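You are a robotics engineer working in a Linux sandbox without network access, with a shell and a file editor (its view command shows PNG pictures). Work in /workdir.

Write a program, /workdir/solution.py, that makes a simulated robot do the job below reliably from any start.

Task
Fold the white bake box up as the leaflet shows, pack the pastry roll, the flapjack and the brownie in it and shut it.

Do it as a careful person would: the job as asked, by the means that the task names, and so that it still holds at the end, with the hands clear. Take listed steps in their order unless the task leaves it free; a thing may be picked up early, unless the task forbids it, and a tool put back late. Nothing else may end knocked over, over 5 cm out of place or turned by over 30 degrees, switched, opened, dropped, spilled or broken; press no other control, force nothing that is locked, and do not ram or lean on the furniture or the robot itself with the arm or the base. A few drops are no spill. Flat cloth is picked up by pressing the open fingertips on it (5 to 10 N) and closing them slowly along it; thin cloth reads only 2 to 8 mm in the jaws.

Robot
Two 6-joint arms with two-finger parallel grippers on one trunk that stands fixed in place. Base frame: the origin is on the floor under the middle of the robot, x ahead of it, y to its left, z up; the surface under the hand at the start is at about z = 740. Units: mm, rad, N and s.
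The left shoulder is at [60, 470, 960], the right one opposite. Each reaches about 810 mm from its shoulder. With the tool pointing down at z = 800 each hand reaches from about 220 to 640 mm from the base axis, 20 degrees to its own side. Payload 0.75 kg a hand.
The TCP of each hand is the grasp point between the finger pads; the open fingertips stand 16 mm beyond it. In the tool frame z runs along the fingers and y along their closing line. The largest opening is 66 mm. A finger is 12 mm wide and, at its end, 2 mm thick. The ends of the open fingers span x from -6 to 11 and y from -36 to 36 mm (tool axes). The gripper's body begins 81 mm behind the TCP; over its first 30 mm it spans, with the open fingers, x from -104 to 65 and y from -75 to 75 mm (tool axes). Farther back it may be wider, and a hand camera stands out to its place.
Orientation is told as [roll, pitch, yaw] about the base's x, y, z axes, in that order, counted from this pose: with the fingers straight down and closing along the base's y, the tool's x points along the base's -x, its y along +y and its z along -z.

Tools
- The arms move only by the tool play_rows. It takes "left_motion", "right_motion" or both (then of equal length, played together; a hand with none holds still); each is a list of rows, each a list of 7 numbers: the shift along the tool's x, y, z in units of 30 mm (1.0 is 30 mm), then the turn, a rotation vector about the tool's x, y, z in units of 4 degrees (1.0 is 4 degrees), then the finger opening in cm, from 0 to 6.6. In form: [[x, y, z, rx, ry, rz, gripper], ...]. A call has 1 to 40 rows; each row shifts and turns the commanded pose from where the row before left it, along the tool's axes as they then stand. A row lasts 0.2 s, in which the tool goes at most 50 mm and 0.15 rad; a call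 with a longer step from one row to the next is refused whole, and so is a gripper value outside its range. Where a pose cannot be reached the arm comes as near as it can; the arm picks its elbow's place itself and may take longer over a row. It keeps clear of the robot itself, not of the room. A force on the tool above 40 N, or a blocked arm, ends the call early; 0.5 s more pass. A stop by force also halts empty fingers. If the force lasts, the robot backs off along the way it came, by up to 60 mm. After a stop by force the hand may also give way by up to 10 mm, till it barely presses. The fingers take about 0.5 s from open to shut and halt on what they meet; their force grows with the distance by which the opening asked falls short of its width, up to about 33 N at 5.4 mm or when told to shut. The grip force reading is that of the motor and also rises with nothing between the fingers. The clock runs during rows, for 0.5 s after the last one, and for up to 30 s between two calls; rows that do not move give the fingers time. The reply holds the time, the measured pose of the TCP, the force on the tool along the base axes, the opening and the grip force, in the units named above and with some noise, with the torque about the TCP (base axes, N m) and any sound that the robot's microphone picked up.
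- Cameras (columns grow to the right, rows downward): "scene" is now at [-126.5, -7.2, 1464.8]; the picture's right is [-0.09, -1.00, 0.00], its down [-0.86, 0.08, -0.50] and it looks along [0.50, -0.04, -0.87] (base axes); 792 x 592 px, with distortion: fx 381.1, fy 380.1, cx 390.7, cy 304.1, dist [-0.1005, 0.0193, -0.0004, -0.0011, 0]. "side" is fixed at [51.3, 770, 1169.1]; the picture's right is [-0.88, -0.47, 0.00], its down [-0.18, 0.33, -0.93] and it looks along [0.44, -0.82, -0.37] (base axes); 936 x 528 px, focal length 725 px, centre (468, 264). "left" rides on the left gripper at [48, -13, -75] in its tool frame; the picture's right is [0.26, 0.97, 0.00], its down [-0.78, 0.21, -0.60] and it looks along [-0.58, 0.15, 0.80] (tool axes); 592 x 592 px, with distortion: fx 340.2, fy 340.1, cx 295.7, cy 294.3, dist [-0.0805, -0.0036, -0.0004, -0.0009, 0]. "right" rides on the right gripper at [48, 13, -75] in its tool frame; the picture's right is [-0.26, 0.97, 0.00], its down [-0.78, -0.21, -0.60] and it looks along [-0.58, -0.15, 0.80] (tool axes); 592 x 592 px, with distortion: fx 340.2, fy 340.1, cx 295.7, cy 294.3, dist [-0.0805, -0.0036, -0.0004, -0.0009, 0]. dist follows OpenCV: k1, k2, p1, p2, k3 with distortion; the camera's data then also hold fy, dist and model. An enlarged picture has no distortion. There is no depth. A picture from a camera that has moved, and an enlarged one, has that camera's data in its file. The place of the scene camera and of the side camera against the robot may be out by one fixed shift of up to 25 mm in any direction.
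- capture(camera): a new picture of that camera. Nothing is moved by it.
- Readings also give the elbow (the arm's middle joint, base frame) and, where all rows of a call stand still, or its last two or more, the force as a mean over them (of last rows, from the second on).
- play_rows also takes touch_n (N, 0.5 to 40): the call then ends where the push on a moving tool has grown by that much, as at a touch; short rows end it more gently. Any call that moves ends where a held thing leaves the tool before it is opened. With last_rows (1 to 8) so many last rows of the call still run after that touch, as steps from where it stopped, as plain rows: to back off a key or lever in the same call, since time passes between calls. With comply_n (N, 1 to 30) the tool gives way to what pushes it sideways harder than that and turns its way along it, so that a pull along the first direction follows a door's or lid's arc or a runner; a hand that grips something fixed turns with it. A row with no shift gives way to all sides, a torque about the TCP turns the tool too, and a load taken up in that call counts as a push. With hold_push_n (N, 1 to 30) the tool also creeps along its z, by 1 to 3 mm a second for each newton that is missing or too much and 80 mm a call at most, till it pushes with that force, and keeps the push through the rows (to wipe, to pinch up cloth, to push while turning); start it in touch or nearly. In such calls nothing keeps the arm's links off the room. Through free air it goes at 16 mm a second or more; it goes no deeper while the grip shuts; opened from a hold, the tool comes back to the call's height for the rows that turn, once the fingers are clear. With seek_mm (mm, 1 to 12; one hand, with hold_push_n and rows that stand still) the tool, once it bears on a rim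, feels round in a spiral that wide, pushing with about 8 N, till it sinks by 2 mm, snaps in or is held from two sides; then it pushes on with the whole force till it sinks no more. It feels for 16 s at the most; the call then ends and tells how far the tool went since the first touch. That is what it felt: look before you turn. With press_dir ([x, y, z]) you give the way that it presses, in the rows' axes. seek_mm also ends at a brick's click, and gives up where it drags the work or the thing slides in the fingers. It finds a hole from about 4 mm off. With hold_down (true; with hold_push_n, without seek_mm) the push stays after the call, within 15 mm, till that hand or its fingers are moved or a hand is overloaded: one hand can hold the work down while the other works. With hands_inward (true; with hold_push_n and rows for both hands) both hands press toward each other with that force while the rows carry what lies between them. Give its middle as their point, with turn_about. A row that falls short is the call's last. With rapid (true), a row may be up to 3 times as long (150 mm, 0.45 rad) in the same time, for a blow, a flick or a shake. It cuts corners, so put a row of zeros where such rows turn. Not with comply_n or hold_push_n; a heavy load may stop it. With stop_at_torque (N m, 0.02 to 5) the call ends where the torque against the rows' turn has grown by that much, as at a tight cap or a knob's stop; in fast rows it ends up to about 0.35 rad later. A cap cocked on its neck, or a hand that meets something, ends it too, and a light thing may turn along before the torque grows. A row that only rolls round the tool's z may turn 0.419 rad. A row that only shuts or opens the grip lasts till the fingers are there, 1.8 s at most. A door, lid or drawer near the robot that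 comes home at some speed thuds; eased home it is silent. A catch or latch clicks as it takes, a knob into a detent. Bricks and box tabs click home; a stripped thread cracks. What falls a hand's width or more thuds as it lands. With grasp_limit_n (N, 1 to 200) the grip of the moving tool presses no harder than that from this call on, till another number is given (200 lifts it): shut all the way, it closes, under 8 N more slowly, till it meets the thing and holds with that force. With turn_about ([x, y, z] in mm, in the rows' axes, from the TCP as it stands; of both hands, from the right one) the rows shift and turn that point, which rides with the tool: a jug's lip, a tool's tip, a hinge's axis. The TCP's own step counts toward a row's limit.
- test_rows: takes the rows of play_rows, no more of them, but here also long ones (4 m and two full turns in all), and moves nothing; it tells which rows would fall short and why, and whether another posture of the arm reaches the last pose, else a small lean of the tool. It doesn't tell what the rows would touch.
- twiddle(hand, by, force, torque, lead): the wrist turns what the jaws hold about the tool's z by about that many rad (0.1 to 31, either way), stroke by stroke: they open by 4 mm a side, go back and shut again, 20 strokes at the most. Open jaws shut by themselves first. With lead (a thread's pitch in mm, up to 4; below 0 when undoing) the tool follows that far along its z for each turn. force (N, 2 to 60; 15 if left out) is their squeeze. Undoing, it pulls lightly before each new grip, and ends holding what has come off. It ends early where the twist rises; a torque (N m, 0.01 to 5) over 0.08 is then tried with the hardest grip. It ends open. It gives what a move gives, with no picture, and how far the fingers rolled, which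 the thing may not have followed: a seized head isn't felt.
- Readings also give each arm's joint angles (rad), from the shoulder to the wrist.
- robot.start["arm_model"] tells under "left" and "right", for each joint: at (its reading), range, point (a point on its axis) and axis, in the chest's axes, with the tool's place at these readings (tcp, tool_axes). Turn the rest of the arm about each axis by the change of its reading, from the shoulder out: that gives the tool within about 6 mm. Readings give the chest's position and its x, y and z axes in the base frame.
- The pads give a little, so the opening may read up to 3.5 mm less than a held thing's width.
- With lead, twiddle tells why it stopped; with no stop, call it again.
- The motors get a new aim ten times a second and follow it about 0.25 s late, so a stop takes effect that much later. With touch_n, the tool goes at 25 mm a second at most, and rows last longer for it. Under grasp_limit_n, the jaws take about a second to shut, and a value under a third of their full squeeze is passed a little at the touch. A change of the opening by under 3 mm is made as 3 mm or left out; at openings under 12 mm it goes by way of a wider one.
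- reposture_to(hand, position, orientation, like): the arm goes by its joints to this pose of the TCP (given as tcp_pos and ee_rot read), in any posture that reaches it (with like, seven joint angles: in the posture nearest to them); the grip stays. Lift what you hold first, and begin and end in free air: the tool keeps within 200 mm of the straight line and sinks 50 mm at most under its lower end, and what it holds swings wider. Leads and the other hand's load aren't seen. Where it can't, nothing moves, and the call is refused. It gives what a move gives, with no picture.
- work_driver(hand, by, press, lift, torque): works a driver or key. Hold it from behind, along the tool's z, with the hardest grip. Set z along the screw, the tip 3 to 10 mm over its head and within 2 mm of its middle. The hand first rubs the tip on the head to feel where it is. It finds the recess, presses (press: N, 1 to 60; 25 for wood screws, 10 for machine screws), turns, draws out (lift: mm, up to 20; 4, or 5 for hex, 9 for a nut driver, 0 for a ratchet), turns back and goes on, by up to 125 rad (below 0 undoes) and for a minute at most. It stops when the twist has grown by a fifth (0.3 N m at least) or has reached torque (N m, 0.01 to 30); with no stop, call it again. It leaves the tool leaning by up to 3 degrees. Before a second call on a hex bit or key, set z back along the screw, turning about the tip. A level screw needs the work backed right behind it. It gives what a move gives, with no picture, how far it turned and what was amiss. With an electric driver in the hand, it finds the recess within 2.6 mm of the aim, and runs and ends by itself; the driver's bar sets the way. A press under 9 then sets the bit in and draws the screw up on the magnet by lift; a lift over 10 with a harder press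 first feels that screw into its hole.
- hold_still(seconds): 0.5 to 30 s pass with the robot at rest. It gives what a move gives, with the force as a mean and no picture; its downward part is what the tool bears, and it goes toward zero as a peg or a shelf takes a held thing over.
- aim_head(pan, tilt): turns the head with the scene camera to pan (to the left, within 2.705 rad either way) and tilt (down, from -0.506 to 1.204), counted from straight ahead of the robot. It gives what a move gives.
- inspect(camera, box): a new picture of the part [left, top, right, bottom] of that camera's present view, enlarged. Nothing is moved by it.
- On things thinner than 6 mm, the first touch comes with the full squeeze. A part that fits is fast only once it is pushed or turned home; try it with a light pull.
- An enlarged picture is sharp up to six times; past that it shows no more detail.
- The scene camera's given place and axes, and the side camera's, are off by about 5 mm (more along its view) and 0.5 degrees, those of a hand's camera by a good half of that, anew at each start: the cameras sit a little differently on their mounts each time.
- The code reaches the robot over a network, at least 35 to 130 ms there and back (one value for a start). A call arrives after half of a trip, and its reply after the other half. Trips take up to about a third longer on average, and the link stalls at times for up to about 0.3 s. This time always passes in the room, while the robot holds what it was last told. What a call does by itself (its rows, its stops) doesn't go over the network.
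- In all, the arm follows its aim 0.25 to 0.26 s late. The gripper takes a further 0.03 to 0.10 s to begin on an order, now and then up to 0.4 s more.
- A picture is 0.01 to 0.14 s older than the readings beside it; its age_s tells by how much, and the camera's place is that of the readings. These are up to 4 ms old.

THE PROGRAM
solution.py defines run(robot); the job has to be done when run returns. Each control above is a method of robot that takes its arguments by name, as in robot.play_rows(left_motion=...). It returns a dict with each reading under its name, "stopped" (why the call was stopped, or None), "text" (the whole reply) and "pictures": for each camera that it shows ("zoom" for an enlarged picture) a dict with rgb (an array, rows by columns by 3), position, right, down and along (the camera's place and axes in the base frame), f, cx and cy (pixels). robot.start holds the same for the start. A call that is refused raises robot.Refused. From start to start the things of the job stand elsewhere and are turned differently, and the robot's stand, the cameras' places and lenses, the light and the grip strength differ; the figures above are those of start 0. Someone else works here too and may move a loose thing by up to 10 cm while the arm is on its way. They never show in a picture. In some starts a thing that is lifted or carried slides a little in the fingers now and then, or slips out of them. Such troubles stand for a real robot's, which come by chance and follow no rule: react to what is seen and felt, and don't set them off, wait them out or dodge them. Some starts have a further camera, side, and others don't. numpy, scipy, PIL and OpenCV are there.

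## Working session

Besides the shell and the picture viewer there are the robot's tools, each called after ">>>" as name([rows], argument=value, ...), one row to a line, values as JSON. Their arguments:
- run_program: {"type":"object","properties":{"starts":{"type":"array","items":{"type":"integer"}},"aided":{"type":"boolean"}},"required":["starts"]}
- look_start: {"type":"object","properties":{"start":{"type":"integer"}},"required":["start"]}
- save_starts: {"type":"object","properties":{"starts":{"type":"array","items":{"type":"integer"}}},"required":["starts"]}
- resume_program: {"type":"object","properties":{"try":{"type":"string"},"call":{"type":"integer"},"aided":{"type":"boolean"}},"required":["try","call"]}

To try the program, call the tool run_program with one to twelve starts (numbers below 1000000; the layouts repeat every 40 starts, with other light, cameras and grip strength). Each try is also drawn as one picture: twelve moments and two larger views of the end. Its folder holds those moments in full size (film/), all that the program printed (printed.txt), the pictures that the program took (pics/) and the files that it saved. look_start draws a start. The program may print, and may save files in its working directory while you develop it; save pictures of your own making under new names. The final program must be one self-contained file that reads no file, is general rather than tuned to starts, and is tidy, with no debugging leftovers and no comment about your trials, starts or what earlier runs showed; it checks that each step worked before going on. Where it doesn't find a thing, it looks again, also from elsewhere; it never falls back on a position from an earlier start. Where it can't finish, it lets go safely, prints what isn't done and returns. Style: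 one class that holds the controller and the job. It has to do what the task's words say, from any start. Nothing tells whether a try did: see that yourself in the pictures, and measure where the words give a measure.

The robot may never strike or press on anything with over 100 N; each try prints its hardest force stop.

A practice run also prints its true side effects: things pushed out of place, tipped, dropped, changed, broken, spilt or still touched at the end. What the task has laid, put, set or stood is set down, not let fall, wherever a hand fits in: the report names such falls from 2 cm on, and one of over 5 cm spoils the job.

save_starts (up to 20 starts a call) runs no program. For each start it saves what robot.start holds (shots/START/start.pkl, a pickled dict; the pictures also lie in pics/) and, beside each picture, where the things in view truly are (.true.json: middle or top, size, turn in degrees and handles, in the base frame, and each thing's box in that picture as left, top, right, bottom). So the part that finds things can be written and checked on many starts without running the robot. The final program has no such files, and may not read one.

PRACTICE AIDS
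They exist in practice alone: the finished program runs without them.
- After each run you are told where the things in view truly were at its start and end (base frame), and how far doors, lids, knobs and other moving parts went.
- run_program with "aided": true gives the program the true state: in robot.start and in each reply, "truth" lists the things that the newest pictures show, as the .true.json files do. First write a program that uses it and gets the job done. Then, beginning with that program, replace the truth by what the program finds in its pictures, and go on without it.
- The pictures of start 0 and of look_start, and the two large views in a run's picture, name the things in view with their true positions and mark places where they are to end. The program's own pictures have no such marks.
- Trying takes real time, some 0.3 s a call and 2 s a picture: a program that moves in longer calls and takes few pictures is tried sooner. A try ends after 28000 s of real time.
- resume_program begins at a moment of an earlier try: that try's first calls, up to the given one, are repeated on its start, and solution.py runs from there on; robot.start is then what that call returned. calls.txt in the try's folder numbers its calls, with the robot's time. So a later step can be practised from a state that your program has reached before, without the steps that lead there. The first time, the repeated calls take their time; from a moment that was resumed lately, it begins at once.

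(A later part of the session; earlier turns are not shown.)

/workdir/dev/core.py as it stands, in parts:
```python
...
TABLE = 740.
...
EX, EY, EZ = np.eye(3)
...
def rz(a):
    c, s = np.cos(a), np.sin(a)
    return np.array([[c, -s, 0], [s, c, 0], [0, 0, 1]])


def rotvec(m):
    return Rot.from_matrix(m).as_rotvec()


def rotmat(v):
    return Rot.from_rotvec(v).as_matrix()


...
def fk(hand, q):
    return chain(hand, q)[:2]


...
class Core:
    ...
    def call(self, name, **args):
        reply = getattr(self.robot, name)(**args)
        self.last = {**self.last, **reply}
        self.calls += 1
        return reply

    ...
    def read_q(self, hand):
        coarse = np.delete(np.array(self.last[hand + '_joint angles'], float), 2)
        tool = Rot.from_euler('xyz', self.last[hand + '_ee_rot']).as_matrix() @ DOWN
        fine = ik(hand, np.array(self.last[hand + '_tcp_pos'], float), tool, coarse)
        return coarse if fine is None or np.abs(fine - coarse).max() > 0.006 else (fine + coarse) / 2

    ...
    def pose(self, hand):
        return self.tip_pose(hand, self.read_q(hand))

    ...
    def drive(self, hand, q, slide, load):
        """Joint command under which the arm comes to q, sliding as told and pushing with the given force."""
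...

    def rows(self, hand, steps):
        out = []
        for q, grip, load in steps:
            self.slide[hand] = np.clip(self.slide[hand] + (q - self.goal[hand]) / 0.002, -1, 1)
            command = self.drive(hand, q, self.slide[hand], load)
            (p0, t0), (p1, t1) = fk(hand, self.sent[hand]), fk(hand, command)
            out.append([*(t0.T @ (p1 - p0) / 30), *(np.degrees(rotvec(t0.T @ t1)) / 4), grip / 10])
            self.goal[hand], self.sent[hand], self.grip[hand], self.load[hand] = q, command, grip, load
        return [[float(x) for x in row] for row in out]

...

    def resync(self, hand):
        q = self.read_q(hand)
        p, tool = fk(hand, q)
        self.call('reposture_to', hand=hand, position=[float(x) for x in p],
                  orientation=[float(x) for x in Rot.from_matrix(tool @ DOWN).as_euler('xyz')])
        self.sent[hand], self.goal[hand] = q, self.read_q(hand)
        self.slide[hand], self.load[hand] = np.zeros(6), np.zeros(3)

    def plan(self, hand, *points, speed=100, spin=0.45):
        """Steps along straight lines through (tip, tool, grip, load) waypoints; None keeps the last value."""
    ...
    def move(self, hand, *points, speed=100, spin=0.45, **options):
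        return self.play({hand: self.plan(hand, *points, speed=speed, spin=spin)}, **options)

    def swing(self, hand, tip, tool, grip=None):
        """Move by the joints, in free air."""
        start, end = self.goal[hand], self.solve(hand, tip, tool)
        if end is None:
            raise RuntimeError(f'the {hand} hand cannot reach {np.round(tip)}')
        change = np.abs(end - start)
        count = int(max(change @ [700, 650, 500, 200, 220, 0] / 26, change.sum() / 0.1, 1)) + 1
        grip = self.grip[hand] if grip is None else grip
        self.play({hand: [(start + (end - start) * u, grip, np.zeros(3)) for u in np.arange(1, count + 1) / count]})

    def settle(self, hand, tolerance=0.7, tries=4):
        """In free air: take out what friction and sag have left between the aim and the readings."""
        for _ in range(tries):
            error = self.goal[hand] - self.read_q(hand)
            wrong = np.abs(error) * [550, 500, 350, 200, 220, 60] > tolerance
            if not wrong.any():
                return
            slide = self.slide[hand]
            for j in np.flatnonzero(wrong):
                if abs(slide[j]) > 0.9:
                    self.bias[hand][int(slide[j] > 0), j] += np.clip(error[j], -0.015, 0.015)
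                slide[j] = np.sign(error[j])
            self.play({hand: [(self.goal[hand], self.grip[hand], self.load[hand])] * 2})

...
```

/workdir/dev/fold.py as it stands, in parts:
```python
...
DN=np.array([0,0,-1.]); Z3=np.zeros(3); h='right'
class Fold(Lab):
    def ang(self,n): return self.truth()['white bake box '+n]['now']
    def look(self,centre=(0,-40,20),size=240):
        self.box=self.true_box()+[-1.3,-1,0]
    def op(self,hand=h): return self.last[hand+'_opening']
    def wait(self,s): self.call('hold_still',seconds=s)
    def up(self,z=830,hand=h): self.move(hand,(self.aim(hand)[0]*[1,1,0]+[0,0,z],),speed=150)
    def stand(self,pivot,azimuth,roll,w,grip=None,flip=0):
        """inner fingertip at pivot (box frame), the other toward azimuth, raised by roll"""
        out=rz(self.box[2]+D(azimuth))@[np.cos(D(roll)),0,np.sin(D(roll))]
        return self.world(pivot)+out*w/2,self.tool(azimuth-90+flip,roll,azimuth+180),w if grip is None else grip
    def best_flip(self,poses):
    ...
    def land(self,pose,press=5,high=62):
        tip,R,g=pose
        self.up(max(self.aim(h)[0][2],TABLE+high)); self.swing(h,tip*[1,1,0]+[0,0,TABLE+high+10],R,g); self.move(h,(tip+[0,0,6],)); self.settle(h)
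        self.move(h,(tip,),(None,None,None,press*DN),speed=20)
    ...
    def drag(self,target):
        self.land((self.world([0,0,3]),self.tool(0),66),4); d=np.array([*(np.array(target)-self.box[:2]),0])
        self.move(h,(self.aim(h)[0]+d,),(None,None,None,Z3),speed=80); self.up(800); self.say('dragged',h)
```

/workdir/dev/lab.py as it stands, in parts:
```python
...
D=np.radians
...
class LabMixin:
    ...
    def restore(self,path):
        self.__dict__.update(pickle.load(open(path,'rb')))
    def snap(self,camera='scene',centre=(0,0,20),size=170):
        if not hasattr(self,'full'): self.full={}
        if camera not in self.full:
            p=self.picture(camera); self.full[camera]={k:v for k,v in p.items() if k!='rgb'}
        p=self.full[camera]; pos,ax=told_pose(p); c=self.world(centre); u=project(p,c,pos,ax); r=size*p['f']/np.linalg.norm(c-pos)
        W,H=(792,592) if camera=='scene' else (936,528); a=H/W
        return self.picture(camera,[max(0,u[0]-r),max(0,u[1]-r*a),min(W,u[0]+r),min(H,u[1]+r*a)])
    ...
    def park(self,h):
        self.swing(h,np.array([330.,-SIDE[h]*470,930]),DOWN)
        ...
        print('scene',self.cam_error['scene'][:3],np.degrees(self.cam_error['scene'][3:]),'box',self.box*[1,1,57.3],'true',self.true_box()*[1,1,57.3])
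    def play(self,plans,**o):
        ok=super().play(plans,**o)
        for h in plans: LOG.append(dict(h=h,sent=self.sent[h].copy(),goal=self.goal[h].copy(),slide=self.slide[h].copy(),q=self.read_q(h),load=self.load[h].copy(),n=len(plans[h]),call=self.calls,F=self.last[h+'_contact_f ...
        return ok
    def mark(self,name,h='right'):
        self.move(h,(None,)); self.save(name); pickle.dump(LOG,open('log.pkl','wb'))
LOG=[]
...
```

>>> resume_program(try="007_start16", call=103, aided=true)

```text
start 16: the program crashed; ended at 325 s after 39 calls; force stops 0; side effects: none; picture: runs/016_start16/film.png
truly, at the start (base frame, mm): white bake box middle [400.0, -53.0, 741.0], turned -178.0 degrees; pastry roll middle [580.0, 286.0, 758.0], turned -76.0 degrees; white bake box inside top [400.0, -55.0, 743.0], turned -178.0 degrees; flapjack middle [506.0, 273.0, 755.0], turned -85.0 degrees; brownie middle [429.0, 260.0, 756.0], turned -72.0 degrees; white bake box right side middle [283.0, -56.0, 741.0], turned to 0.0 degrees (shut 90.0, open 0.0); white bake box back wall middle [403.0, -153.0, 741.0], turned to -0.0 degrees (shut 90.0, open 0.0); white bake box right back ear middle [286.0, -156.0, 741.0], turned to 0.0 degrees (shut 90.0, open 0.0); white bake box front wall middle [397.0, 47.0, 741.0], turned to -0.0 degrees (shut 90.0, open 0.0); white bake box right front ear middle [280.0, 43.0, 741.0], turned to -0.0 degrees (shut 90.0, open 0.0); white bake box wall top middle [396.0, 75.0, 741.0], turned to -0.0 degrees (shut 90.0, open 0.0); white bake box left side middle [517.0, -50.0, 741.0], turned to 0.0 degrees (shut 90.0, open 0.0); white bake box inner wall middle [396.0, 104.0, 741.0], turned to -0.0 degrees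 (shut 90.0, open 0.0); baking sheet middle [506.0, 273.0, 744.0], turned -80.0 degrees; white bake box left back ear middle [520.0, -149.0, 741.0], turned to 0.0 degrees (shut 90.0, open 0.0); white bake box lid middle [405.0, -247.0, 741.0], turned to 0.0 degrees (shut 90.0, open 0.0)
truly, at the end (base frame, mm): white bake box middle [421.0, -54.0, 742.0], turned -179.0 degrees; pastry roll middle [580.0, 286.0, 758.0], turned -76.0 degrees; white bake box inside top [421.0, -56.0, 743.0], turned -179.0 degrees; flapjack middle [506.0, 273.0, 755.0], turned -85.0 degrees; brownie middle [429.0, 260.0, 756.0], turned -72.0 degrees; white bake box lid flap middle [424.0, -339.0, 742.0], turned to 0.0 degrees (shut 90.0, open 0.0); white bake box right lid wing middle [317.0, -253.0, 742.0], turned to 0.8 degrees (shut 90.0, open 0.0); orange t-shirt middle [534.0, 604.0, 775.0], its own corners (two of the hem, then the upper outer ends) [[594.0, 628.0, 741.0], [543.0, 581.0, 741.0], [428.0, 615.0, 741.0], [510.0, 643.0, 741.0]], the middle of its top edge [518.0, 625.0, 817.0], 17% lying open; white bake box lid middle [423.0, -249.0, 742.0], turned to 0.0 degrees (shut 90.0, open 0.0); baking sheet middle [506.0, 273.0, 744.0], turned -80.0 degrees; lens cloth middle [487.0, -726.0, 756.0], its own corners [[459.0, -652.0, 741.0], [467.0, -733.0, 741.0], [551.0, -842.0, 741.0], [429.0, -752.0, 741.0]], 24% lying open; white bake box left lid wing middle [529.0, -251.0, 742.0], turned to 0.0 degrees (shut 90.0, open 0.0); white bake box right back ear middle [305.0, -155.0, 745.0], turned to 0.2 degrees (shut 90.0, open 0.0); white bake box back wall middle [422.0, -154.0, 742.0], turned to -0.0 degrees (shut 90.0, open 0.0); white bake box inner wall middle [420.0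, 103.0, 742.0], turned to -0.0 degrees (shut 90.0, open 0.0); white bake box left back ear middle [539.0, -153.0, 742.0], turned to 0.0 degrees (shut 90.0, open 0.0)
truly, parts that move: white bake box right side turns from 90 (shut) to 0 (open) degrees: 0 at the start, 0 to 8.1 on the way, 6.5 at the end; white bake box back wall turns from 90 (shut) to 0 (open) degrees: -0 at the start, -0 to 0.4 on the way, -0 at the end; white bake box right back ear turns from 90 (shut) to 0 (open) degrees: 0 at the start, 0 to 0.2 on the way, 0.2 at the end; white bake box front wall turns from 90 (shut) to 0 (open) degrees: -0 at the start, -0 to 0.3 on the way, 0.2 at the end; white bake box right front ear turns from 90 (shut) to 0 (open) degrees: -0 at the start, -0 to 0.3 on the way, 0.3 at the end; white bake box wall top turns from 90 (shut) to 0 (open) degrees: -0 at the start, -0 to -0 on the way, -0 at the end; white bake box left side turns from 90 (shut) to 0 (open) degrees: 0 at the start, 0 to 0 on the way, 0 at the end; white bake box inner wall turns from 90 (shut) to 0 (open) degrees: -0 at the start, -0 to -0 on the way, -0 at the end
[113] R down: box [400, -53, 741] -178 t0  | r tip [-110.2  -20.4    0.6] e [ 2.3 -0.4 -0.4] w66 g0
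[117] lift -3.4:60.6 -2.4:56.6 -1.4:56.4: box [399, -53, 741] -178 t0 R8 | r tip [-107.8  -20.5   13.1] e [ 1.4 -0.5 -2. ] w50 g0
[125] cycle 46.4 35.1 7.8 0.0: box [410, -53, 744] -180 t1 R1 | r tip [-90.  -20.    2.5] e [-3.7 -0.  -2.6] w0 g0
[129] raised: box [420, -55, 742] -180 t0 R6 RW1 | r tip [-110.7  -20.4   16.6] e [ 3.6 -0.4  1.6] w60 g0
[131] grab: box [420, -55, 742] -180 t0 R6 RW1 | r tip [-96.6 -19.2  20. ] e [2.  0.8 1. ] w35 g0
[134] carried: box [420, -55, 742] -180 t0 R6 RW1 | r tip [-87.3 -19.9  19.5] e [2.9 0.1 0. ] w0 g4
[135] over 56: box [420, -55, 742] -180 t0 R6 RW1 | r tip [-72.9 -20.6  13.1] e [ 2.4 -0.6  1.5] w0 g4
[139] free: box [421, -54, 742] -179 t0 R6 RW1
Traceback (most recent call last):
  File "solution.py", line 5, in run
    j.snap('scene',(0,20,0),210); j.look(); o,f=j.raise_panel((-91.5,-20),180,50.5,'R'); j.grab(o,180,f); j.carry((392,-240,0)); j.overbend(); j.let_go(); j.park(h); j.snap('scene',(0,20,0),210); j.mark('one')
                                                                                                                                                                                                    ~~~~~~^^^^^^^
  File "/workdir/dev/lab.py", line 70, in mark
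    self.move(h,(None,)); self.save(name); pickle.dump(LOG,open('log.pkl','wb'))
                          ~~~~~~~~~^^^^^^
  File "/workdir/dev/lab.py", line 32, in save
    pickle.dump(d,open(name+'.pkl','wb')); print('saved',name,'at call',self.calls)
    ~~~~~~~~~~~^^^^^^^^^^^^^^^^^^^^^^^^^^
AttributeError: Can't get local object 'Fold.grab.<locals>.F'
```

```bash
cd /workdir; sed -i 's/if k not in(.robot.,.last.)/if k not in("robot","last") and not callable(v)/' dev/lab.py; cat > solution.py <<'E'
import sys; sys.path.insert(0,'/workdir/dev')
from fold import *
def run(robot):
    j=Fold(robot); j.restore('/workdir/runs/014_start16/drag.pkl')
    for name,origin,az,L,F,N,step in (('right side',(-91.5,0),180,50.5,4.5,7,4),('left side',(91.5,0),0,50.5,3,7,4),('inner wall',(0,125.2),90,54.8,8,9,4),('right lid wing',(-86.8,-210),180,42.7,4.5,7,12),('left lid wing',(86.8,-210),0,42.7,8,9,12),('lid flap',(0,-263.2),-90,42.3,3,7,12)):
        j.park(h); j.snap('scene',(*origin,0),130); j.look()
        u=rz(D(az))@EX; P=np.array([*origin,3.])+u*(L+4-66)
        f=j.best_flip(lambda f:[j.stand(P,az,r,w,flip=f) for r,w in((0,66),(25,50),(35,40))])
        S=lambda r,w,g=None:j.stand(P,az,r,w,g,f)
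        def tips():
            p,R=j.pose(h); y=R[:,1]*np.sign(R[:,1]@rz(j.box[2])@u); return (p+y*j.op()/2)[2]-TABLE,(p-y*j.op()/2)[2]-TABLE
        t,R,g=S(-6,66); j.land((t+[0,0,3.9],R,g),N); a=tips()
        j.move(h,(None,None,None,Z3),(t+[0,0,9],)); j.move(h,(S(1,66)[0]+[0,0,5],S(1,66)[1])); j.move(h,S(1,66),(None,None,None,N*DN),speed=20); b=tips()
        gap=b[1]-a[0]; r0=-np.degrees((gap-0.3)/60)
        print(name,F,N,'A touch',np.round(a,2).tolist(),'B touch',np.round(b,2).tolist(),'r0',round(r0,2))
        j.move(h,S(r0,66)); print(' level',np.round(tips(),2).tolist())
        j.move(h,(None,None,56),(None,),(None,),grasp_limit_n=F); w=j.op(); P=P+u*(33-w/2); print(' pinch',w,j.last['right_finger_force'],np.round(tips(),2).tolist())
        g=w-3; s=''
        for r in range(step,37,step):
            j.move(h,S(r,w,g),spin=0.45); s+=f" {r}:{j.ang(name):.0f}/{j.op()}/{j.last['right_finger_force']:.0f}"
            if j.op()<g+1:
                break
            g=j.op()-3 if j.op()<g+2 else g
        print(s); j.move(h,S(10,w,g)); j.move(h,(None,None,66),(None,),grasp_limit_n=200); j.move(h,(None,None,None,Z3)); j.up(810)
E
```

```text
(no output)
```

>>> resume_program(try="014_start16", call=118, aided=true)

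```text
start 16: the program ran to its end; ended at 555 s after 143 calls; force stops 0; side effects: none; picture: runs/017_start16/film.png
truly, at the start (base frame, mm): white bake box middle [400.0, -53.0, 741.0], turned -178.0 degrees; pastry roll middle [580.0, 286.0, 758.0], turned -76.0 degrees; white bake box inside top [400.0, -55.0, 743.0], turned -178.0 degrees; flapjack middle [506.0, 273.0, 755.0], turned -85.0 degrees; brownie middle [429.0, 260.0, 756.0], turned -72.0 degrees; white bake box right side middle [283.0, -56.0, 741.0], turned to 0.0 degrees (shut 90.0, open 0.0); white bake box back wall middle [403.0, -153.0, 741.0], turned to -0.0 degrees (shut 90.0, open 0.0); white bake box right back ear middle [286.0, -156.0, 741.0], turned to 0.0 degrees (shut 90.0, open 0.0); white bake box front wall middle [397.0, 47.0, 741.0], turned to -0.0 degrees (shut 90.0, open 0.0); white bake box right front ear middle [280.0, 43.0, 741.0], turned to -0.0 degrees (shut 90.0, open 0.0); white bake box wall top middle [396.0, 75.0, 741.0], turned to -0.0 degrees (shut 90.0, open 0.0); white bake box left side middle [517.0, -50.0, 741.0], turned to 0.0 degrees (shut 90.0, open 0.0); white bake box inner wall middle [396.0, 104.0, 741.0], turned to -0.0 degrees (shut 90.0, open 0.0); baking sheet middle [506.0, 273.0, 744.0], turned -80.0 degrees; white bake box left back ear middle [520.0, -149.0, 741.0], turned to 0.0 degrees (shut 90.0, open 0.0); white bake box lid middle [405.0, -247.0, 741.0], turned to 0.0 degrees (shut 90.0, open 0.0)
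truly, at the end (base frame, mm): white bake box middle [393.0, -177.0, 742.0], turned -179.0 degrees; pastry roll middle [580.0, 286.0, 758.0], turned -76.0 degrees; white bake box inside top [393.0, -178.0, 743.0], turned -179.0 degrees; flapjack middle [506.0, 273.0, 755.0], turned -85.0 degrees; brownie middle [429.0, 260.0, 756.0], turned -72.0 degrees; white bake box lid flap middle [396.0, -461.0, 742.0], turned to 0.7 degrees (shut 90.0, open 0.0); white bake box lid middle [395.0, -371.0, 741.0], turned to 0.1 degrees (shut 90.0, open 0.0); white bake box left lid wing middle [501.0, -373.0, 745.0], turned to 10.1 degrees (shut 90.0, open 0.0); white bake box right lid wing middle [289.0, -375.0, 742.0], turned to 1.4 degrees (shut 90.0, open 0.0); white bake box back wall middle [394.0, -276.0, 742.0], turned to -0.1 degrees (shut 90.0, open 0.0); white bake box left back ear middle [511.0, -274.0, 742.0], turned to 0.2 degrees (shut 90.0, open 0.0); white bake box right back ear middle [278.0, -277.0, 748.0], turned to 0.2 degrees (shut 90.0, open 0.0); lens cloth middle [487.0, -726.0, 756.0], its own corners [[459.0, -652.0, 741.0], [467.0, -733.0, 741.0], [551.0, -842.0, 741.0], [429.0, -752.0, 741.0]], 24% lying open; orange t-shirt middle [534.0, 604.0, 775.0], its own corners (two of the hem, then the upper outer ends) [[594.0, 628.0, 741.0], [543.0, 581.0, 741.0], [428.0, 615.0, 741.0], [510.0, 643.0, 741.0]], the middle of its top edge [518.0, 625.0, 817.0], 17% lying open; white bake box left side middle [510.0, -175.0, 742.0], turned to 0.1 degrees (shut 90.0, open 0.0); white bake box right side middle [277.0, -178.0, 748.0], turned to 14.9 degrees (shut 90.0, open 0.0)
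truly, parts that move: white bake box right side turns from 90 (shut) to 0 (open) degrees: 0 at the start, 0 to 45 on the way, 14.9 at the end; white bake box back wall turns from 90 (shut) to 0 (open) degrees: -0 at the start, -0.3 to 0.1 on the way, -0.1 at the end; white bake box right back ear turns from 90 (shut) to 0 (open) degrees: 0 at the start, 0 to 0.2 on the way, 0.2 at the end; white bake box front wall turns from 90 (shut) to 0 (open) degrees: -0 at the start, -0.1 to 0.1 on the way, -0 at the end; white bake box right front ear turns from 90 (shut) to 0 (open) degrees: -0 at the start, -0 to -0 on the way, 0 at the end; white bake box wall top turns from 90 (shut) to 0 (open) degrees: -0 at the start, -0 to 17.1 on the way, 1.8 at the end; white bake box left side turns from 90 (shut) to 0 (open) degrees: 0 at the start, 0 to 13.8 on the way, 0.1 at the end; white bake box inner wall turns from 90 (shut) to 0 (open) degrees: -0 at the start, -1.3 to 14.3 on the way, -1.3 at the end
right side 4.5 7 A touch [-0.84, 5.84] B touch [3.01, 1.94] r0 -2.37
 level [-0.49, 2.12]
 pinch 60.0 6.0 [-0.57, 1.81]
 4:8/58.3/2 8:13/58.0/6 12:17/57.8/5 16:22/57.4/4 20:26/57.0/4 24:31/56.6/2 28:36/56.1/4 32:40/55.5/3 36:45/55.0/4
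left side 3 7 A touch [-1.02, 6.15] B touch [2.64, 1.62] r0 -2.23
 level [-0.74, 1.63]
 pinch 63.1 2.3 [-0.72, 2.02]
 4:7/60.8/6
inner wall 8 9 A touch [-1.44, 5.44] B touch [2.3, 1.43] r0 -2.45
 level [-1.24, 1.56]
 pinch 62.6 7.5 [-1.59, 1.3]
 4:4/62.1/6 8:6/62.0/6 12:8/61.8/6 16:11/61.5/5 20:13/60.4/6 24:14/59.3/6 28:-1/55.4/0
right lid wing 4.5 7 A touch [-0.45, 6.23] B touch [3.17, 2.18] r0 -2.22
 level [-0.59, 2.15]
 pinch 58.7 3.6 [0.08, 2.51]
 12:2/56.6/0
left lid wing 8 9 A touch [-1.31, 5.44] B touch [2.92, 1.93] r0 -2.81
 level [-0.98, 1.97]
 pinch 58.7 7.4 [-0.8, 1.95]
 12:20/57.6/4 24:10/53.9/0
lid flap 3 7 A touch [-0.8, 5.89] B touch [3.02, 2.1] r0 -2.49
 level [-0.67, 2.13]
 pinch 60.8 4.1 [-0.66, 2.03]
 12:1/59.2/0 24:1/55.5/0
```

```bash
cd /workdir; cat > solution.py <<'E'
import sys; sys.path.insert(0,'/workdir/dev')
from fold import *
def run(robot):
    j=Fold(robot); j.restore('/workdir/runs/014_start16/drag.pkl')
    F,N=10,9
    for name,origin,az,L in (('inner wall',(0,125.2),90,54.8),('lid flap',(0,-263.2),-90,42.3),('right lid wing',(-86.8,-210),180,42.7),('left lid wing',(86.8,-210),0,42.7),('right side',(-91.5,0),180,50.5),('left side',(91.5,0),0,50.5)):
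        j.park(h); j.snap('scene',(*origin,0),130); j.look()
        w0=min(66,L+16); u=rz(D(az))@EX; P=np.array([*origin,3.])+u*(L+4-w0)
        f=j.best_flip(lambda f:[j.stand(P,az,r,w,flip=f) for r,w in((0,66),(25,50),(35,40))])
        S=lambda r,w,g=None:j.stand(P,az,r,w,g,f)
        A=lambda: j.ang(name)+(j.ang('wall top') if az==90 else 0)
        r0=-np.degrees(2.3/w0); j.land(S(r0,w0),N)
        j.move(h,(None,None,w0-11),(None,),grasp_limit_n=F); w=j.op(); P=P+u*(w0-w)/2; s=f"{name}: w0 {w0} pinch {w}/{j.last['right_finger_force']:.0f}"
        j.move(h,S(8,w,w-3),S(16,w-1,w-4.5),S(24,w-2,w-6),spin=0.7); s+=f" lift {A():.0f}/{j.op()}/{j.last['right_finger_force']:.0f}"
        j.wait(3); s+=f" held {A():.0f}/{j.op()}"; w=j.op()
        j.move(h,S(10,w,w-3)); j.move(h,S(10,w0),(None,),grasp_limit_n=200); j.move(h,S(r0,w0)); s+=f" rest {A():.0f}"
        j.move(h,(None,None,w0-13),(None,),grasp_limit_n=6); w=j.op(); P=P+u*(w0-w)/2; s+=f" pinch {w}"
        for r in (16,33,50): w=j.op(); j.move(h,S(r,w-2,w-6),spin=0.45); s+=f" {r}:{A():.0f}/{j.op()}"
        j.wait(6); w=j.op(); j.move(h,S(20,w,w-3)); j.move(h,(None,None,66),(None,),grasp_limit_n=200); j.move(h,(*S(0,66),Z3)); j.up(810); print(s,f'rest {A():.0f}')
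    j.mark('x')
E
```

```text
(no output)
```

>>> resume_program(try="014_start16", call=118, aided=true)

```text
start 16: the program ran to its end; ended at 660 s after 158 calls; force stops 1, the hardest at 40 N; side effects: none; picture: runs/018_start16/film.png
truly, at the start (base frame, mm): white bake box middle [400.0, -53.0, 741.0], turned -178.0 degrees; pastry roll middle [580.0, 286.0, 758.0], turned -76.0 degrees; white bake box inside top [400.0, -55.0, 743.0], turned -178.0 degrees; flapjack middle [506.0, 273.0, 755.0], turned -85.0 degrees; brownie middle [429.0, 260.0, 756.0], turned -72.0 degrees; white bake box right side middle [283.0, -56.0, 741.0], turned to 0.0 degrees (shut 90.0, open 0.0); white bake box back wall middle [403.0, -153.0, 741.0], turned to -0.0 degrees (shut 90.0, open 0.0); white bake box right back ear middle [286.0, -156.0, 741.0], turned to 0.0 degrees (shut 90.0, open 0.0); white bake box front wall middle [397.0, 47.0, 741.0], turned to -0.0 degrees (shut 90.0, open 0.0); white bake box right front ear middle [280.0, 43.0, 741.0], turned to -0.0 degrees (shut 90.0, open 0.0); white bake box wall top middle [396.0, 75.0, 741.0], turned to -0.0 degrees (shut 90.0, open 0.0); white bake box left side middle [517.0, -50.0, 741.0], turned to 0.0 degrees (shut 90.0, open 0.0); white bake box inner wall middle [396.0, 104.0, 741.0], turned to -0.0 degrees (shut 90.0, open 0.0); baking sheet middle [506.0, 273.0, 744.0], turned -80.0 degrees; white bake box left back ear middle [520.0, -149.0, 741.0], turned to 0.0 degrees (shut 90.0, open 0.0); white bake box lid middle [405.0, -247.0, 741.0], turned to 0.0 degrees (shut 90.0, open 0.0)
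truly, at the end (base frame, mm): white bake box middle [392.0, -173.0, 742.0], turned -179.0 degrees; pastry roll middle [580.0, 286.0, 758.0], turned -76.0 degrees; white bake box inside top [392.0, -175.0, 743.0], turned -179.0 degrees; flapjack middle [506.0, 273.0, 755.0], turned -85.0 degrees; brownie middle [429.0, 260.0, 756.0], turned -72.0 degrees; white bake box left side middle [506.0, -171.0, 754.0], turned to 28.6 degrees (shut 90.0, open 0.0); white bake box left front ear middle [504.0, -71.0, 754.0], turned to 0.2 degrees (shut 90.0, open 0.0); white bake box left back ear middle [507.0, -271.0, 754.0], turned to 0.2 degrees (shut 90.0, open 0.0); box leaflet middle [671.0, -123.0, 873.0], turned -91.0 degrees; white bake box front wall middle [391.0, -73.0, 742.0], turned to 0.5 degrees (shut 90.0, open 0.0); white bake box back wall middle [394.0, -273.0, 742.0], turned to -0.0 degrees (shut 90.0, open 0.0); white bake box wall top middle [390.0, -44.0, 742.0], turned to 2.1 degrees (shut 90.0, open 0.0); white bake box inner wall middle [390.0, -16.0, 743.0], turned to -0.8 degrees (shut 90.0, open 0.0); white bake box left lid wing middle [501.0, -369.0, 746.0], turned to 12.6 degrees (shut 90.0, open 0.0); white bake box right side middle [279.0, -175.0, 756.0], turned to 33.2 degrees (shut 90.0, open 0.0); white bake box lid middle [395.0, -367.0, 742.0], turned to -0.0 degrees (shut 90.0, open 0.0)
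truly, parts that move: white bake box right side turns from 90 (shut) to 0 (open) degrees: 0 at the start, 0 to 68.5 on the way, 33.2 at the end; white bake box back wall turns from 90 (shut) to 0 (open) degrees: -0 at the start, -0.3 to 0.1 on the way, -0 at the end; white bake box right back ear turns from 90 (shut) to 0 (open) degrees: 0 at the start, 0 to 0.2 on the way, 0.1 at the end; white bake box front wall turns from 90 (shut) to 0 (open) degrees: -0 at the start, -0.1 to 0.6 on the way, 0.5 at the end; white bake box right front ear turns from 90 (shut) to 0 (open) degrees: -0 at the start, -0 to 0.9 on the way, 0.4 at the end; white bake box wall top turns from 90 (shut) to 0 (open) degrees: -0 at the start, -0 to 2.1 on the way, 2.1 at the end; white bake box left side turns from 90 (shut) to 0 (open) degrees: 0 at the start, 0 to 59.2 on the way, 28.6 at the end; white bake box inner wall turns from 90 (shut) to 0 (open) degrees: -0 at the start, -1.1 to -0 on the way, -0.8 at the end
inner wall: w0 66 pinch 63.2/8 lift 0/56.3/0 held 0/56.1 rest 0 pinch 62.5 16:0/56.4 33:0/49.7 50:1/45.1 rest 1
lid flap: w0 58.3 pinch 53.7/8 lift 0/47.5/0 held 0/47.5 rest 0 pinch 51.9 16:1/46.6 33:1/39.0 50:1/33.9 rest 1
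STOPPED stopped in row 1 (right hand): the force on the tool passed its limit at 40 N (the reading
right lid wing: w0 58.7 pinch 50.0/8 lift 32/48.1/9 held 32/47.4 rest 15 pinch 47.1 16:36/43.7 33:55/41.9 50:74/39.8 rest 40
left lid wing: w0 58.7 pinch 55.5/8 lift 11/47.9/0 held 11/47.9 rest 11 pinch 52.9 16:13/48.6 33:13/41.1 50:13/36.0 rest 13
right side: w0 66 pinch 61.4/8 lift 9/54.5/0 held 9/54.2 rest 9 pinch 57.8 16:30/55.5 33:49/53.5 50:68/50.4 rest 33
left side: w0 66 pinch 63.5/8 lift 20/57.4/0 held 9/56.2 rest 9 pinch 59.4 16:28/54.8 33:42/48.5 50:59/47.5 rest 29
saved x at call 276
```

```bash
cd /workdir; cat > solution.py <<'E'
import sys; sys.path.insert(0,'/workdir/dev')
from fold import *
def run(robot):
    j=Fold(robot); j.restore('/workdir/runs/014_start16/drag.pkl')
    F,N,H=7,6.5,4.5
    for name,origin,az,L in (('inner wall',(0,125.2),90,54.8),('lid flap',(0,-263.2),-90,42.3),('right lid wing',(-86.8,-210),180,42.7),('left lid wing',(86.8,-210),0,42.7),('right side',(-91.5,0),180,50.5),('left side',(91.5,0),0,50.5)):
        j.park(h); j.snap('scene',(*origin,0),130); j.look()
        w0=min(66,L+16); u=rz(D(az))@EX; P=np.array([*origin,3.])+u*(L+4-w0); U=rz(j.box[2])@u
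        f=j.best_flip(lambda f:[j.stand(P,az,r,w,flip=f) for r,w in((0,66),(25,50),(35,40))])
        S=lambda r,w,g=None:j.stand(P,az,r,w,g,f)
        def A(): 
            e=j.pose(h)[0]-j.aim(h)[0]
            return f"{j.ang(name)+(j.ang('wall top') if az==90 else 0):.0f}/{j.op():.1f}/{j.last['right_finger_force']:.0f}/({e@U:.1f},{e[2]:.1f})"
        r0=-np.degrees(2.3/w0); j.land(S(r0,w0),N)
        j.move(h,(None,None,w0-11),(None,),grasp_limit_n=F); w=j.op(); P=P+u*(w0-w)/2; s=f"{name}: pinch {A()}"
        j.move(h,(None,None,w-4,N*DN-H*U)); s+=f" push {A()}"
        j.move(h,S(8,w,w-4),S(16,w-1,w-5),S(24,w-2,w-6),spin=0.35); s+=f" lift {A()}"
        j.wait(3); w=j.op()
        j.move(h,(*S(10,w,w-3),N*DN)); j.move(h,S(10,w0),(None,),grasp_limit_n=200); j.move(h,S(r0,w0)); s+=f"\n   rest {A()}"
        j.move(h,(None,None,w0-15),(None,),grasp_limit_n=6); w=j.op(); P=P+u*(w0-w)/2; s+=f" pinch {w}"; j.move(h,(None,None,w-4,N*DN-H*U))
        for r in (16,33,50): w=j.op(); j.move(h,S(r,w-2,w-6),spin=0.35); s+=f" {r}:{A()}"
        j.wait(6); w=j.op(); j.move(h,(*S(20,w,w-3),N*DN)); j.move(h,(None,None,66),(None,),grasp_limit_n=200); j.move(h,(*S(0,66),Z3)); j.up(810); print(s,f'rest {A()[:3]}')
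    j.mark('x')
E
```

```text
(no output)
```

>>> resume_program(try="014_start16", call=118, aided=true)

```text
start 16: the program crashed; ended at 342 s after 29 calls; force stops 0; side effects: none; picture: runs/019_start16/film.png
truly, at the start (base frame, mm): white bake box middle [400.0, -53.0, 741.0], turned -178.0 degrees; pastry roll middle [580.0, 286.0, 758.0], turned -76.0 degrees; white bake box inside top [400.0, -55.0, 743.0], turned -178.0 degrees; flapjack middle [506.0, 273.0, 755.0], turned -85.0 degrees; brownie middle [429.0, 260.0, 756.0], turned -72.0 degrees; white bake box right side middle [283.0, -56.0, 741.0], turned to 0.0 degrees (shut 90.0, open 0.0); white bake box back wall middle [403.0, -153.0, 741.0], turned to -0.0 degrees (shut 90.0, open 0.0); white bake box right back ear middle [286.0, -156.0, 741.0], turned to 0.0 degrees (shut 90.0, open 0.0); white bake box front wall middle [397.0, 47.0, 741.0], turned to -0.0 degrees (shut 90.0, open 0.0); white bake box right front ear middle [280.0, 43.0, 741.0], turned to -0.0 degrees (shut 90.0, open 0.0); white bake box wall top middle [396.0, 75.0, 741.0], turned to -0.0 degrees (shut 90.0, open 0.0); white bake box left side middle [517.0, -50.0, 741.0], turned to 0.0 degrees (shut 90.0, open 0.0); white bake box inner wall middle [396.0, 104.0, 741.0], turned to -0.0 degrees (shut 90.0, open 0.0); baking sheet middle [506.0, 273.0, 744.0], turned -80.0 degrees; white bake box left back ear middle [520.0, -149.0, 741.0], turned to 0.0 degrees (shut 90.0, open 0.0); white bake box lid middle [405.0, -247.0, 741.0], turned to 0.0 degrees (shut 90.0, open 0.0)
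truly, at the end (base frame, mm): white bake box middle [400.0, -183.0, 742.0], turned -178.0 degrees; pastry roll middle [580.0, 286.0, 758.0], turned -76.0 degrees; white bake box inside top [400.0, -185.0, 743.0], turned -178.0 degrees; flapjack middle [506.0, 273.0, 755.0], turned -85.0 degrees; brownie middle [429.0, 260.0, 756.0], turned -72.0 degrees; white bake box inner wall middle [394.0, -28.0, 752.0], turned to 17.9 degrees (shut 90.0, open 0.0); white bake box wall top middle [395.0, -55.0, 742.0], turned to 6.0 degrees (shut 90.0, open 0.0); white bake box front wall middle [396.0, -83.0, 742.0], turned to -1.1 degrees (shut 90.0, open 0.0); white bake box left front ear middle [513.0, -78.0, 743.0], turned to 0.1 degrees (shut 90.0, open 0.0); white bake box right front ear middle [279.0, -88.0, 743.0], turned to 0.2 degrees (shut 90.0, open 0.0); white bake box left side middle [517.0, -178.0, 742.0], turned to 0.3 degrees (shut 90.0, open 0.0); white bake box right side middle [283.0, -188.0, 742.0], turned to 0.2 degrees (shut 90.0, open 0.0); white bake box back wall middle [404.0, -283.0, 742.0], turned to 0.1 degrees (shut 90.0, open 0.0); white bake box left back ear middle [521.0, -278.0, 742.0], turned to 0.2 degrees (shut 90.0, open 0.0); box leaflet middle [671.0, -123.0, 873.0], turned -91.0 degrees; white bake box right back ear middle [287.0, -287.0, 742.0], turned to 0.2 degrees (shut 90.0, open 0.0)
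truly, parts that move: white bake box right side turns from 90 (shut) to 0 (open) degrees: 0 at the start, 0 to 0.2 on the way, 0.2 at the end; white bake box back wall turns from 90 (shut) to 0 (open) degrees: -0 at the start, -0.1 to 0.1 on the way, 0.1 at the end; white bake box right back ear turns from 90 (shut) to 0 (open) degrees: 0 at the start, 0 to 0.2 on the way, 0.2 at the end; white bake box front wall turns from 90 (shut) to 0 (open) degrees: -0 at the start, -1.1 to -0 on the way, -1.1 at the end; white bake box right front ear turns from 90 (shut) to 0 (open) degrees: -0 at the start, -0 to 0.2 on the way, 0.2 at the end; white bake box wall top turns from 90 (shut) to 0 (open) degrees: -0 at the start, -0 to 24.1 on the way, 6 at the end; white bake box left side turns from 90 (shut) to 0 (open) degrees: 0 at the start, 0 to 0.3 on the way, 0.3 at the end; white bake box inner wall turns from 90 (shut) to 0 (open) degrees: -0 at the start, -1 to 35.9 on the way, 17.9 at the end
Traceback (most recent call last):
  File "solution.py", line 22, in run
    j.wait(6); w=j.op(); j.move(h,(*S(20,w,w-3),N*DN)); j.move(h,(None,None,66),(None,),grasp_limit_n=200); j.move(h,(*S(0,66),Z3)); j.up(810); print(s,f'rest {A()[:3]}')
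                                                                                                                                     ~~~~^^^^^
  File "/workdir/dev/fold.py", line 9, in up
    def up(self,z=830,hand=h): self.move(hand,(self.aim(hand)[0]*[1,1,0]+[0,0,z],),speed=150)
                               ~~~~~~~~~^^^^^^^^^^^^^^^^^^^^^^^^^^^^^^^^^^^^^^^^^^^^^^^^^^^^^
  File "/workdir/dev/core.py", line 289, in move
    return self.play({hand: self.plan(hand, *points, speed=speed, spin=spin)}, **options)
           ~~~~~~~~~^^^^^^^^^^^^^^^^^^^^^^^^^^^^^^^^^^^^^^^^^^^^^^^^^^^^^^^^^^^^^^^^^^^^^
  File "/workdir/dev/lab.py", line 66, in play
    ok=super().play(plans,**o)
  File "/workdir/dev/core.py", line 250, in play
    stopped = self.call('play_rows', **motions, **options)['stopped']
              ~~~~~~~~~^^^^^^^^^^^^^^^^^^^^^^^^^^^^^^^^^^^
  File "/workdir/dev/core.py", line 194, in call
    reply = getattr(self.robot, name)(**args)
Refused: row 1 steps farther than a row can; nothing moved
```

```bash
cd /workdir; python3 - <<'E'
s=open('dev/core.py').read()
a=s.index("    def rows(self, hand, steps):"); b=s.index("    def resync(self, hand):")
s=s[:a]+'''    def rows(self, hand, step):
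        """The rows that take the commanded pose on to a step (joint angles, opening, push)."""
        q, grip, load = step
        self.slide[hand] = np.clip(self.slide[hand] + (q - self.goal[hand]) / 0.002, -1, 1)
        command = self.drive(hand, q, self.slide[hand], load)
        (p0, t0), (p1, t1) = fk(hand, self.sent[hand]), fk(hand, command)
        twist = rotvec(t0.T @ t1)
        count = int(max(np.linalg.norm(p1 - p0) / 48, np.linalg.norm(twist) / 0.145)) + 1
        self.goal[hand], self.sent[hand], self.grip[hand], self.load[hand] = q, command, grip, load
        return [[*map(float, (t0 @ rotmat(twist * k / count)).T @ (p1 - p0) / count / 30),
                 *map(float, np.degrees(twist) / count / 4), float(np.clip(grip / 10, 0, 6.6))] for k in range(count)]

    def play(self, hand, steps, **options):
        """Play the steps; False if the arm was stopped by force."""
        while steps:
            rows, owners = [], []
            for index, step in enumerate(steps):
                rows += self.rows(hand, step)
                owners += [index] * (len(rows) - len(owners))
                if len(rows) > 36:
                    break
            stopped = self.call('play_rows', **{hand + '_motion': rows}, **options)['stopped']
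            done = owners[-1] + 1
            if stopped:
                print('STOPPED', stopped[:90])
                self.resync(hand)
                if 'left the tool' not in stopped:
                    return False
                row = re.search(r'row (\\d+)', stopped)
                done = max(1, owners[min(int(row.group(1)), len(owners)) - 1]) if row else done
            steps = steps[done:]
        return True

'''+s[b:]
s=s.replace("return self.play({hand: self.plan(hand, *points, speed=speed, spin=spin)}, **options)","return self.play(hand, self.plan(hand, *points, speed=speed, spin=spin), **options)")
s=s.replace("self.play({hand: [(start + (end - start) * u, grip, np.zeros(3)) for u in np.arange(1, count + 1) / count]})","self.play(hand, [(start + (end - start) * u, grip, np.zeros(3)) for u in np.arange(1, count + 1) / count])")
s=s.replace("self.play({hand: [(self.goal[hand], self.grip[hand], self.load[hand])] * 2})","self.play(hand, [(self.goal[hand], self.grip[hand], self.load[hand])] * 2)")
s=s.replace("self.bias[hand][int(slide[j] > 0), j] += np.clip(error[j], -0.015, 0.015)","self.bias[hand][int(slide[j] > 0), j] += 0.6 * np.clip(error[j], -0.015, 0.015)")
open('dev/core.py','w').write(s)
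s=open('dev/lab.py').read()
a=s.index("    def play(self,plans"); b=s.index("    def mark(")
s=s[:a]+'''    def play(self,h,steps,**o):
        ok=super().play(h,steps,**o)
        LOG.append(dict(h=h,sent=self.sent[h].copy(),goal=self.goal[h].copy(),slide=self.slide[h].copy(),q=self.read_q(h),load=self.load[h].copy(),n=len(steps),call=self.calls,F=self.last[h+'_contact_force']))
        return ok
'''+s[b:]
open('dev/lab.py','w').write(s)
E
```

```text
(no output)
```

>>> resume_program(try="014_start16", call=118, aided=true)

```text
start 16: the program crashed; ended at 517 s after 106 calls; force stops 0; side effects: bake box lid is still touched; bake box left dust is still touched; picture: runs/020_start16/film.png
truly, at the start (base frame, mm): white bake box middle [400.0, -53.0, 741.0], turned -178.0 degrees; pastry roll middle [580.0, 286.0, 758.0], turned -76.0 degrees; white bake box inside top [400.0, -55.0, 743.0], turned -178.0 degrees; flapjack middle [506.0, 273.0, 755.0], turned -85.0 degrees; brownie middle [429.0, 260.0, 756.0], turned -72.0 degrees; white bake box right side middle [283.0, -56.0, 741.0], turned to 0.0 degrees (shut 90.0, open 0.0); white bake box back wall middle [403.0, -153.0, 741.0], turned to -0.0 degrees (shut 90.0, open 0.0); white bake box right back ear middle [286.0, -156.0, 741.0], turned to 0.0 degrees (shut 90.0, open 0.0); white bake box front wall middle [397.0, 47.0, 741.0], turned to -0.0 degrees (shut 90.0, open 0.0); white bake box right front ear middle [280.0, 43.0, 741.0], turned to -0.0 degrees (shut 90.0, open 0.0); white bake box wall top middle [396.0, 75.0, 741.0], turned to -0.0 degrees (shut 90.0, open 0.0); white bake box left side middle [517.0, -50.0, 741.0], turned to 0.0 degrees (shut 90.0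, open 0.0); white bake box inner wall middle [396.0, 104.0, 741.0], turned to -0.0 degrees (shut 90.0, open 0.0); baking sheet middle [506.0, 273.0, 744.0], turned -80.0 degrees; white bake box left back ear middle [520.0, -149.0, 741.0], turned to 0.0 degrees (shut 90.0, open 0.0); white bake box lid middle [405.0, -247.0, 741.0], turned to 0.0 degrees (shut 90.0, open 0.0)
truly, at the end (base frame, mm): white bake box middle [413.0, -174.0, 742.0], turned -179.0 degrees; pastry roll middle [580.0, 286.0, 758.0], turned -76.0 degrees; white bake box inside top [413.0, -176.0, 743.0], turned -179.0 degrees; flapjack middle [506.0, 273.0, 755.0], turned -85.0 degrees; brownie middle [429.0, 260.0, 756.0], turned -72.0 degrees; white bake box left lid wing middle [521.0, -369.0, 750.0], turned to 27.9 degrees (shut 90.0, open 0.0); white bake box lid middle [417.0, -368.0, 741.0], turned to 0.0 degrees (shut 90.0, open 0.0); white bake box lid flap middle [419.0, -454.0, 754.0], turned to 37.5 degrees (shut 90.0, open 0.0); white bake box left back ear middle [532.0, -271.0, 742.0], turned to 0.2 degrees (shut 90.0, open 0.0); white bake box back wall middle [415.0, -274.0, 742.0], turned to -0.0 degrees (shut 90.0, open 0.0); white bake box right lid wing middle [310.0, -374.0, 742.0], turned to 1.3 degrees (shut 90.0, open 0.0); white bake box left side middle [530.0, -171.0, 742.0], turned to 0.2 degrees (shut 90.0, open 0.0); white bake box right back ear middle [298.0, -276.0, 742.0], turned to 0.2 degrees (shut 90.0, open 0.0); orange t-shirt middle [534.0, 604.0, 775.0], its own corners (two of the hem, then the upper outer ends) [[594.0, 628.0, 741.0], [543.0, 581.0, 741.0], [428.0, 615.0, 741.0], [510.0, 643.0, 741.0]], the middle of its top edge [518.0, 625.0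, 817.0], 17% lying open; white bake box right side middle [295.0, -176.0, 742.0], turned to 0.2 degrees (shut 90.0, open 0.0); box leaflet middle [671.0, -123.0, 873.0], turned -91.0 degrees
truly, parts that move: white bake box right side turns from 90 (shut) to 0 (open) degrees: 0 at the start, 0 to 0.3 on the way, 0.2 at the end; white bake box back wall turns from 90 (shut) to 0 (open) degrees: -0 at the start, -0.2 to -0 on the way, -0 at the end; white bake box right back ear turns from 90 (shut) to 0 (open) degrees: 0 at the start, 0 to 0.3 on the way, 0.2 at the end; white bake box front wall turns from 90 (shut) to 0 (open) degrees: -0 at the start, -1.3 to -0 on the way, -0.1 at the end; white bake box right front ear turns from 90 (shut) to 0 (open) degrees: -0 at the start, -0 to 0.2 on the way, 0.1 at the end; white bake box wall top turns from 90 (shut) to 0 (open) degrees: -0 at the start, -0 to 11.4 on the way, 3.3 at the end; white bake box left side turns from 90 (shut) to 0 (open) degrees: 0 at the start, 0 to 0.2 on the way, 0.2 at the end; white bake box inner wall turns from 90 (shut) to 0 (open) degrees: -0 at the start, -1.3 to 8.4 on the way, -1.2 at the end
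inner wall: pinch 0/63.4/8/(1.3,-1.8) push 0/63.2/7/(1.0,-1.8) lift -0/57.0/0/(-4.9,-1.9)
   rest 0/65.8/0/(-3.5,-1.7) pinch 59.6 16:20/57.0/5/(-5.3,-1.8) 33:1/51.7/0/(-5.1,-1.5) 50:2/43.2/0/(-4.1,-3.3) rest 2/6
lid flap: pinch 0/52.5/7/(-1.6,-0.8) push 0/52.4/8/(-1.7,-0.7) lift 32/50.2/6/(-2.3,-0.8)
   rest 14/58.6/1/(0.3,-1.0) pinch 44.1 16:34/41.2/7/(-3.3,-1.2) 33:52/38.8/7/(-2.2,-0.0) 50:68/38.0/5/(-1.1,0.7) rest 38/
right lid wing: pinch 0/51.0/5/(-0.7,-0.9) push 1/50.9/4/(-1.0,-0.7) lift 1/43.8/0/(-9.1,-1.6)
   rest 1/58.6/1/(-0.1,-0.6) pinch 47.0 16:1/37.6/0/(-9.5,-1.3) 33:1/30.2/0/(-9.3,-1.5) 50:1/25.1/0/(-7.7,-1.0) rest 1/6
Traceback (most recent call last):
  File "solution.py", line 21, in run
    for r in (16,33,50): w=j.op(); j.move(h,S(r,w-2,w-6),spin=0.35); s+=f" {r}:{A()}"
                                   ~~~~~~^^^^^^^^^^^^^^^^^^^^^^^^^^
  File "/workdir/dev/core.py", line 293, in move
    return self.play(hand, self.plan(hand, *points, speed=speed, spin=spin), **options)
                           ~~~~~~~~~^^^^^^^^^^^^^^^^^^^^^^^^^^^^^^^^^^^^^^^
  File "/workdir/dev/core.py", line 287, in plan
    raise RuntimeError(f'the {hand} hand cannot reach {np.round(new[0])}')
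RuntimeError: the right hand cannot reach [ 519. -381.  757.]
```

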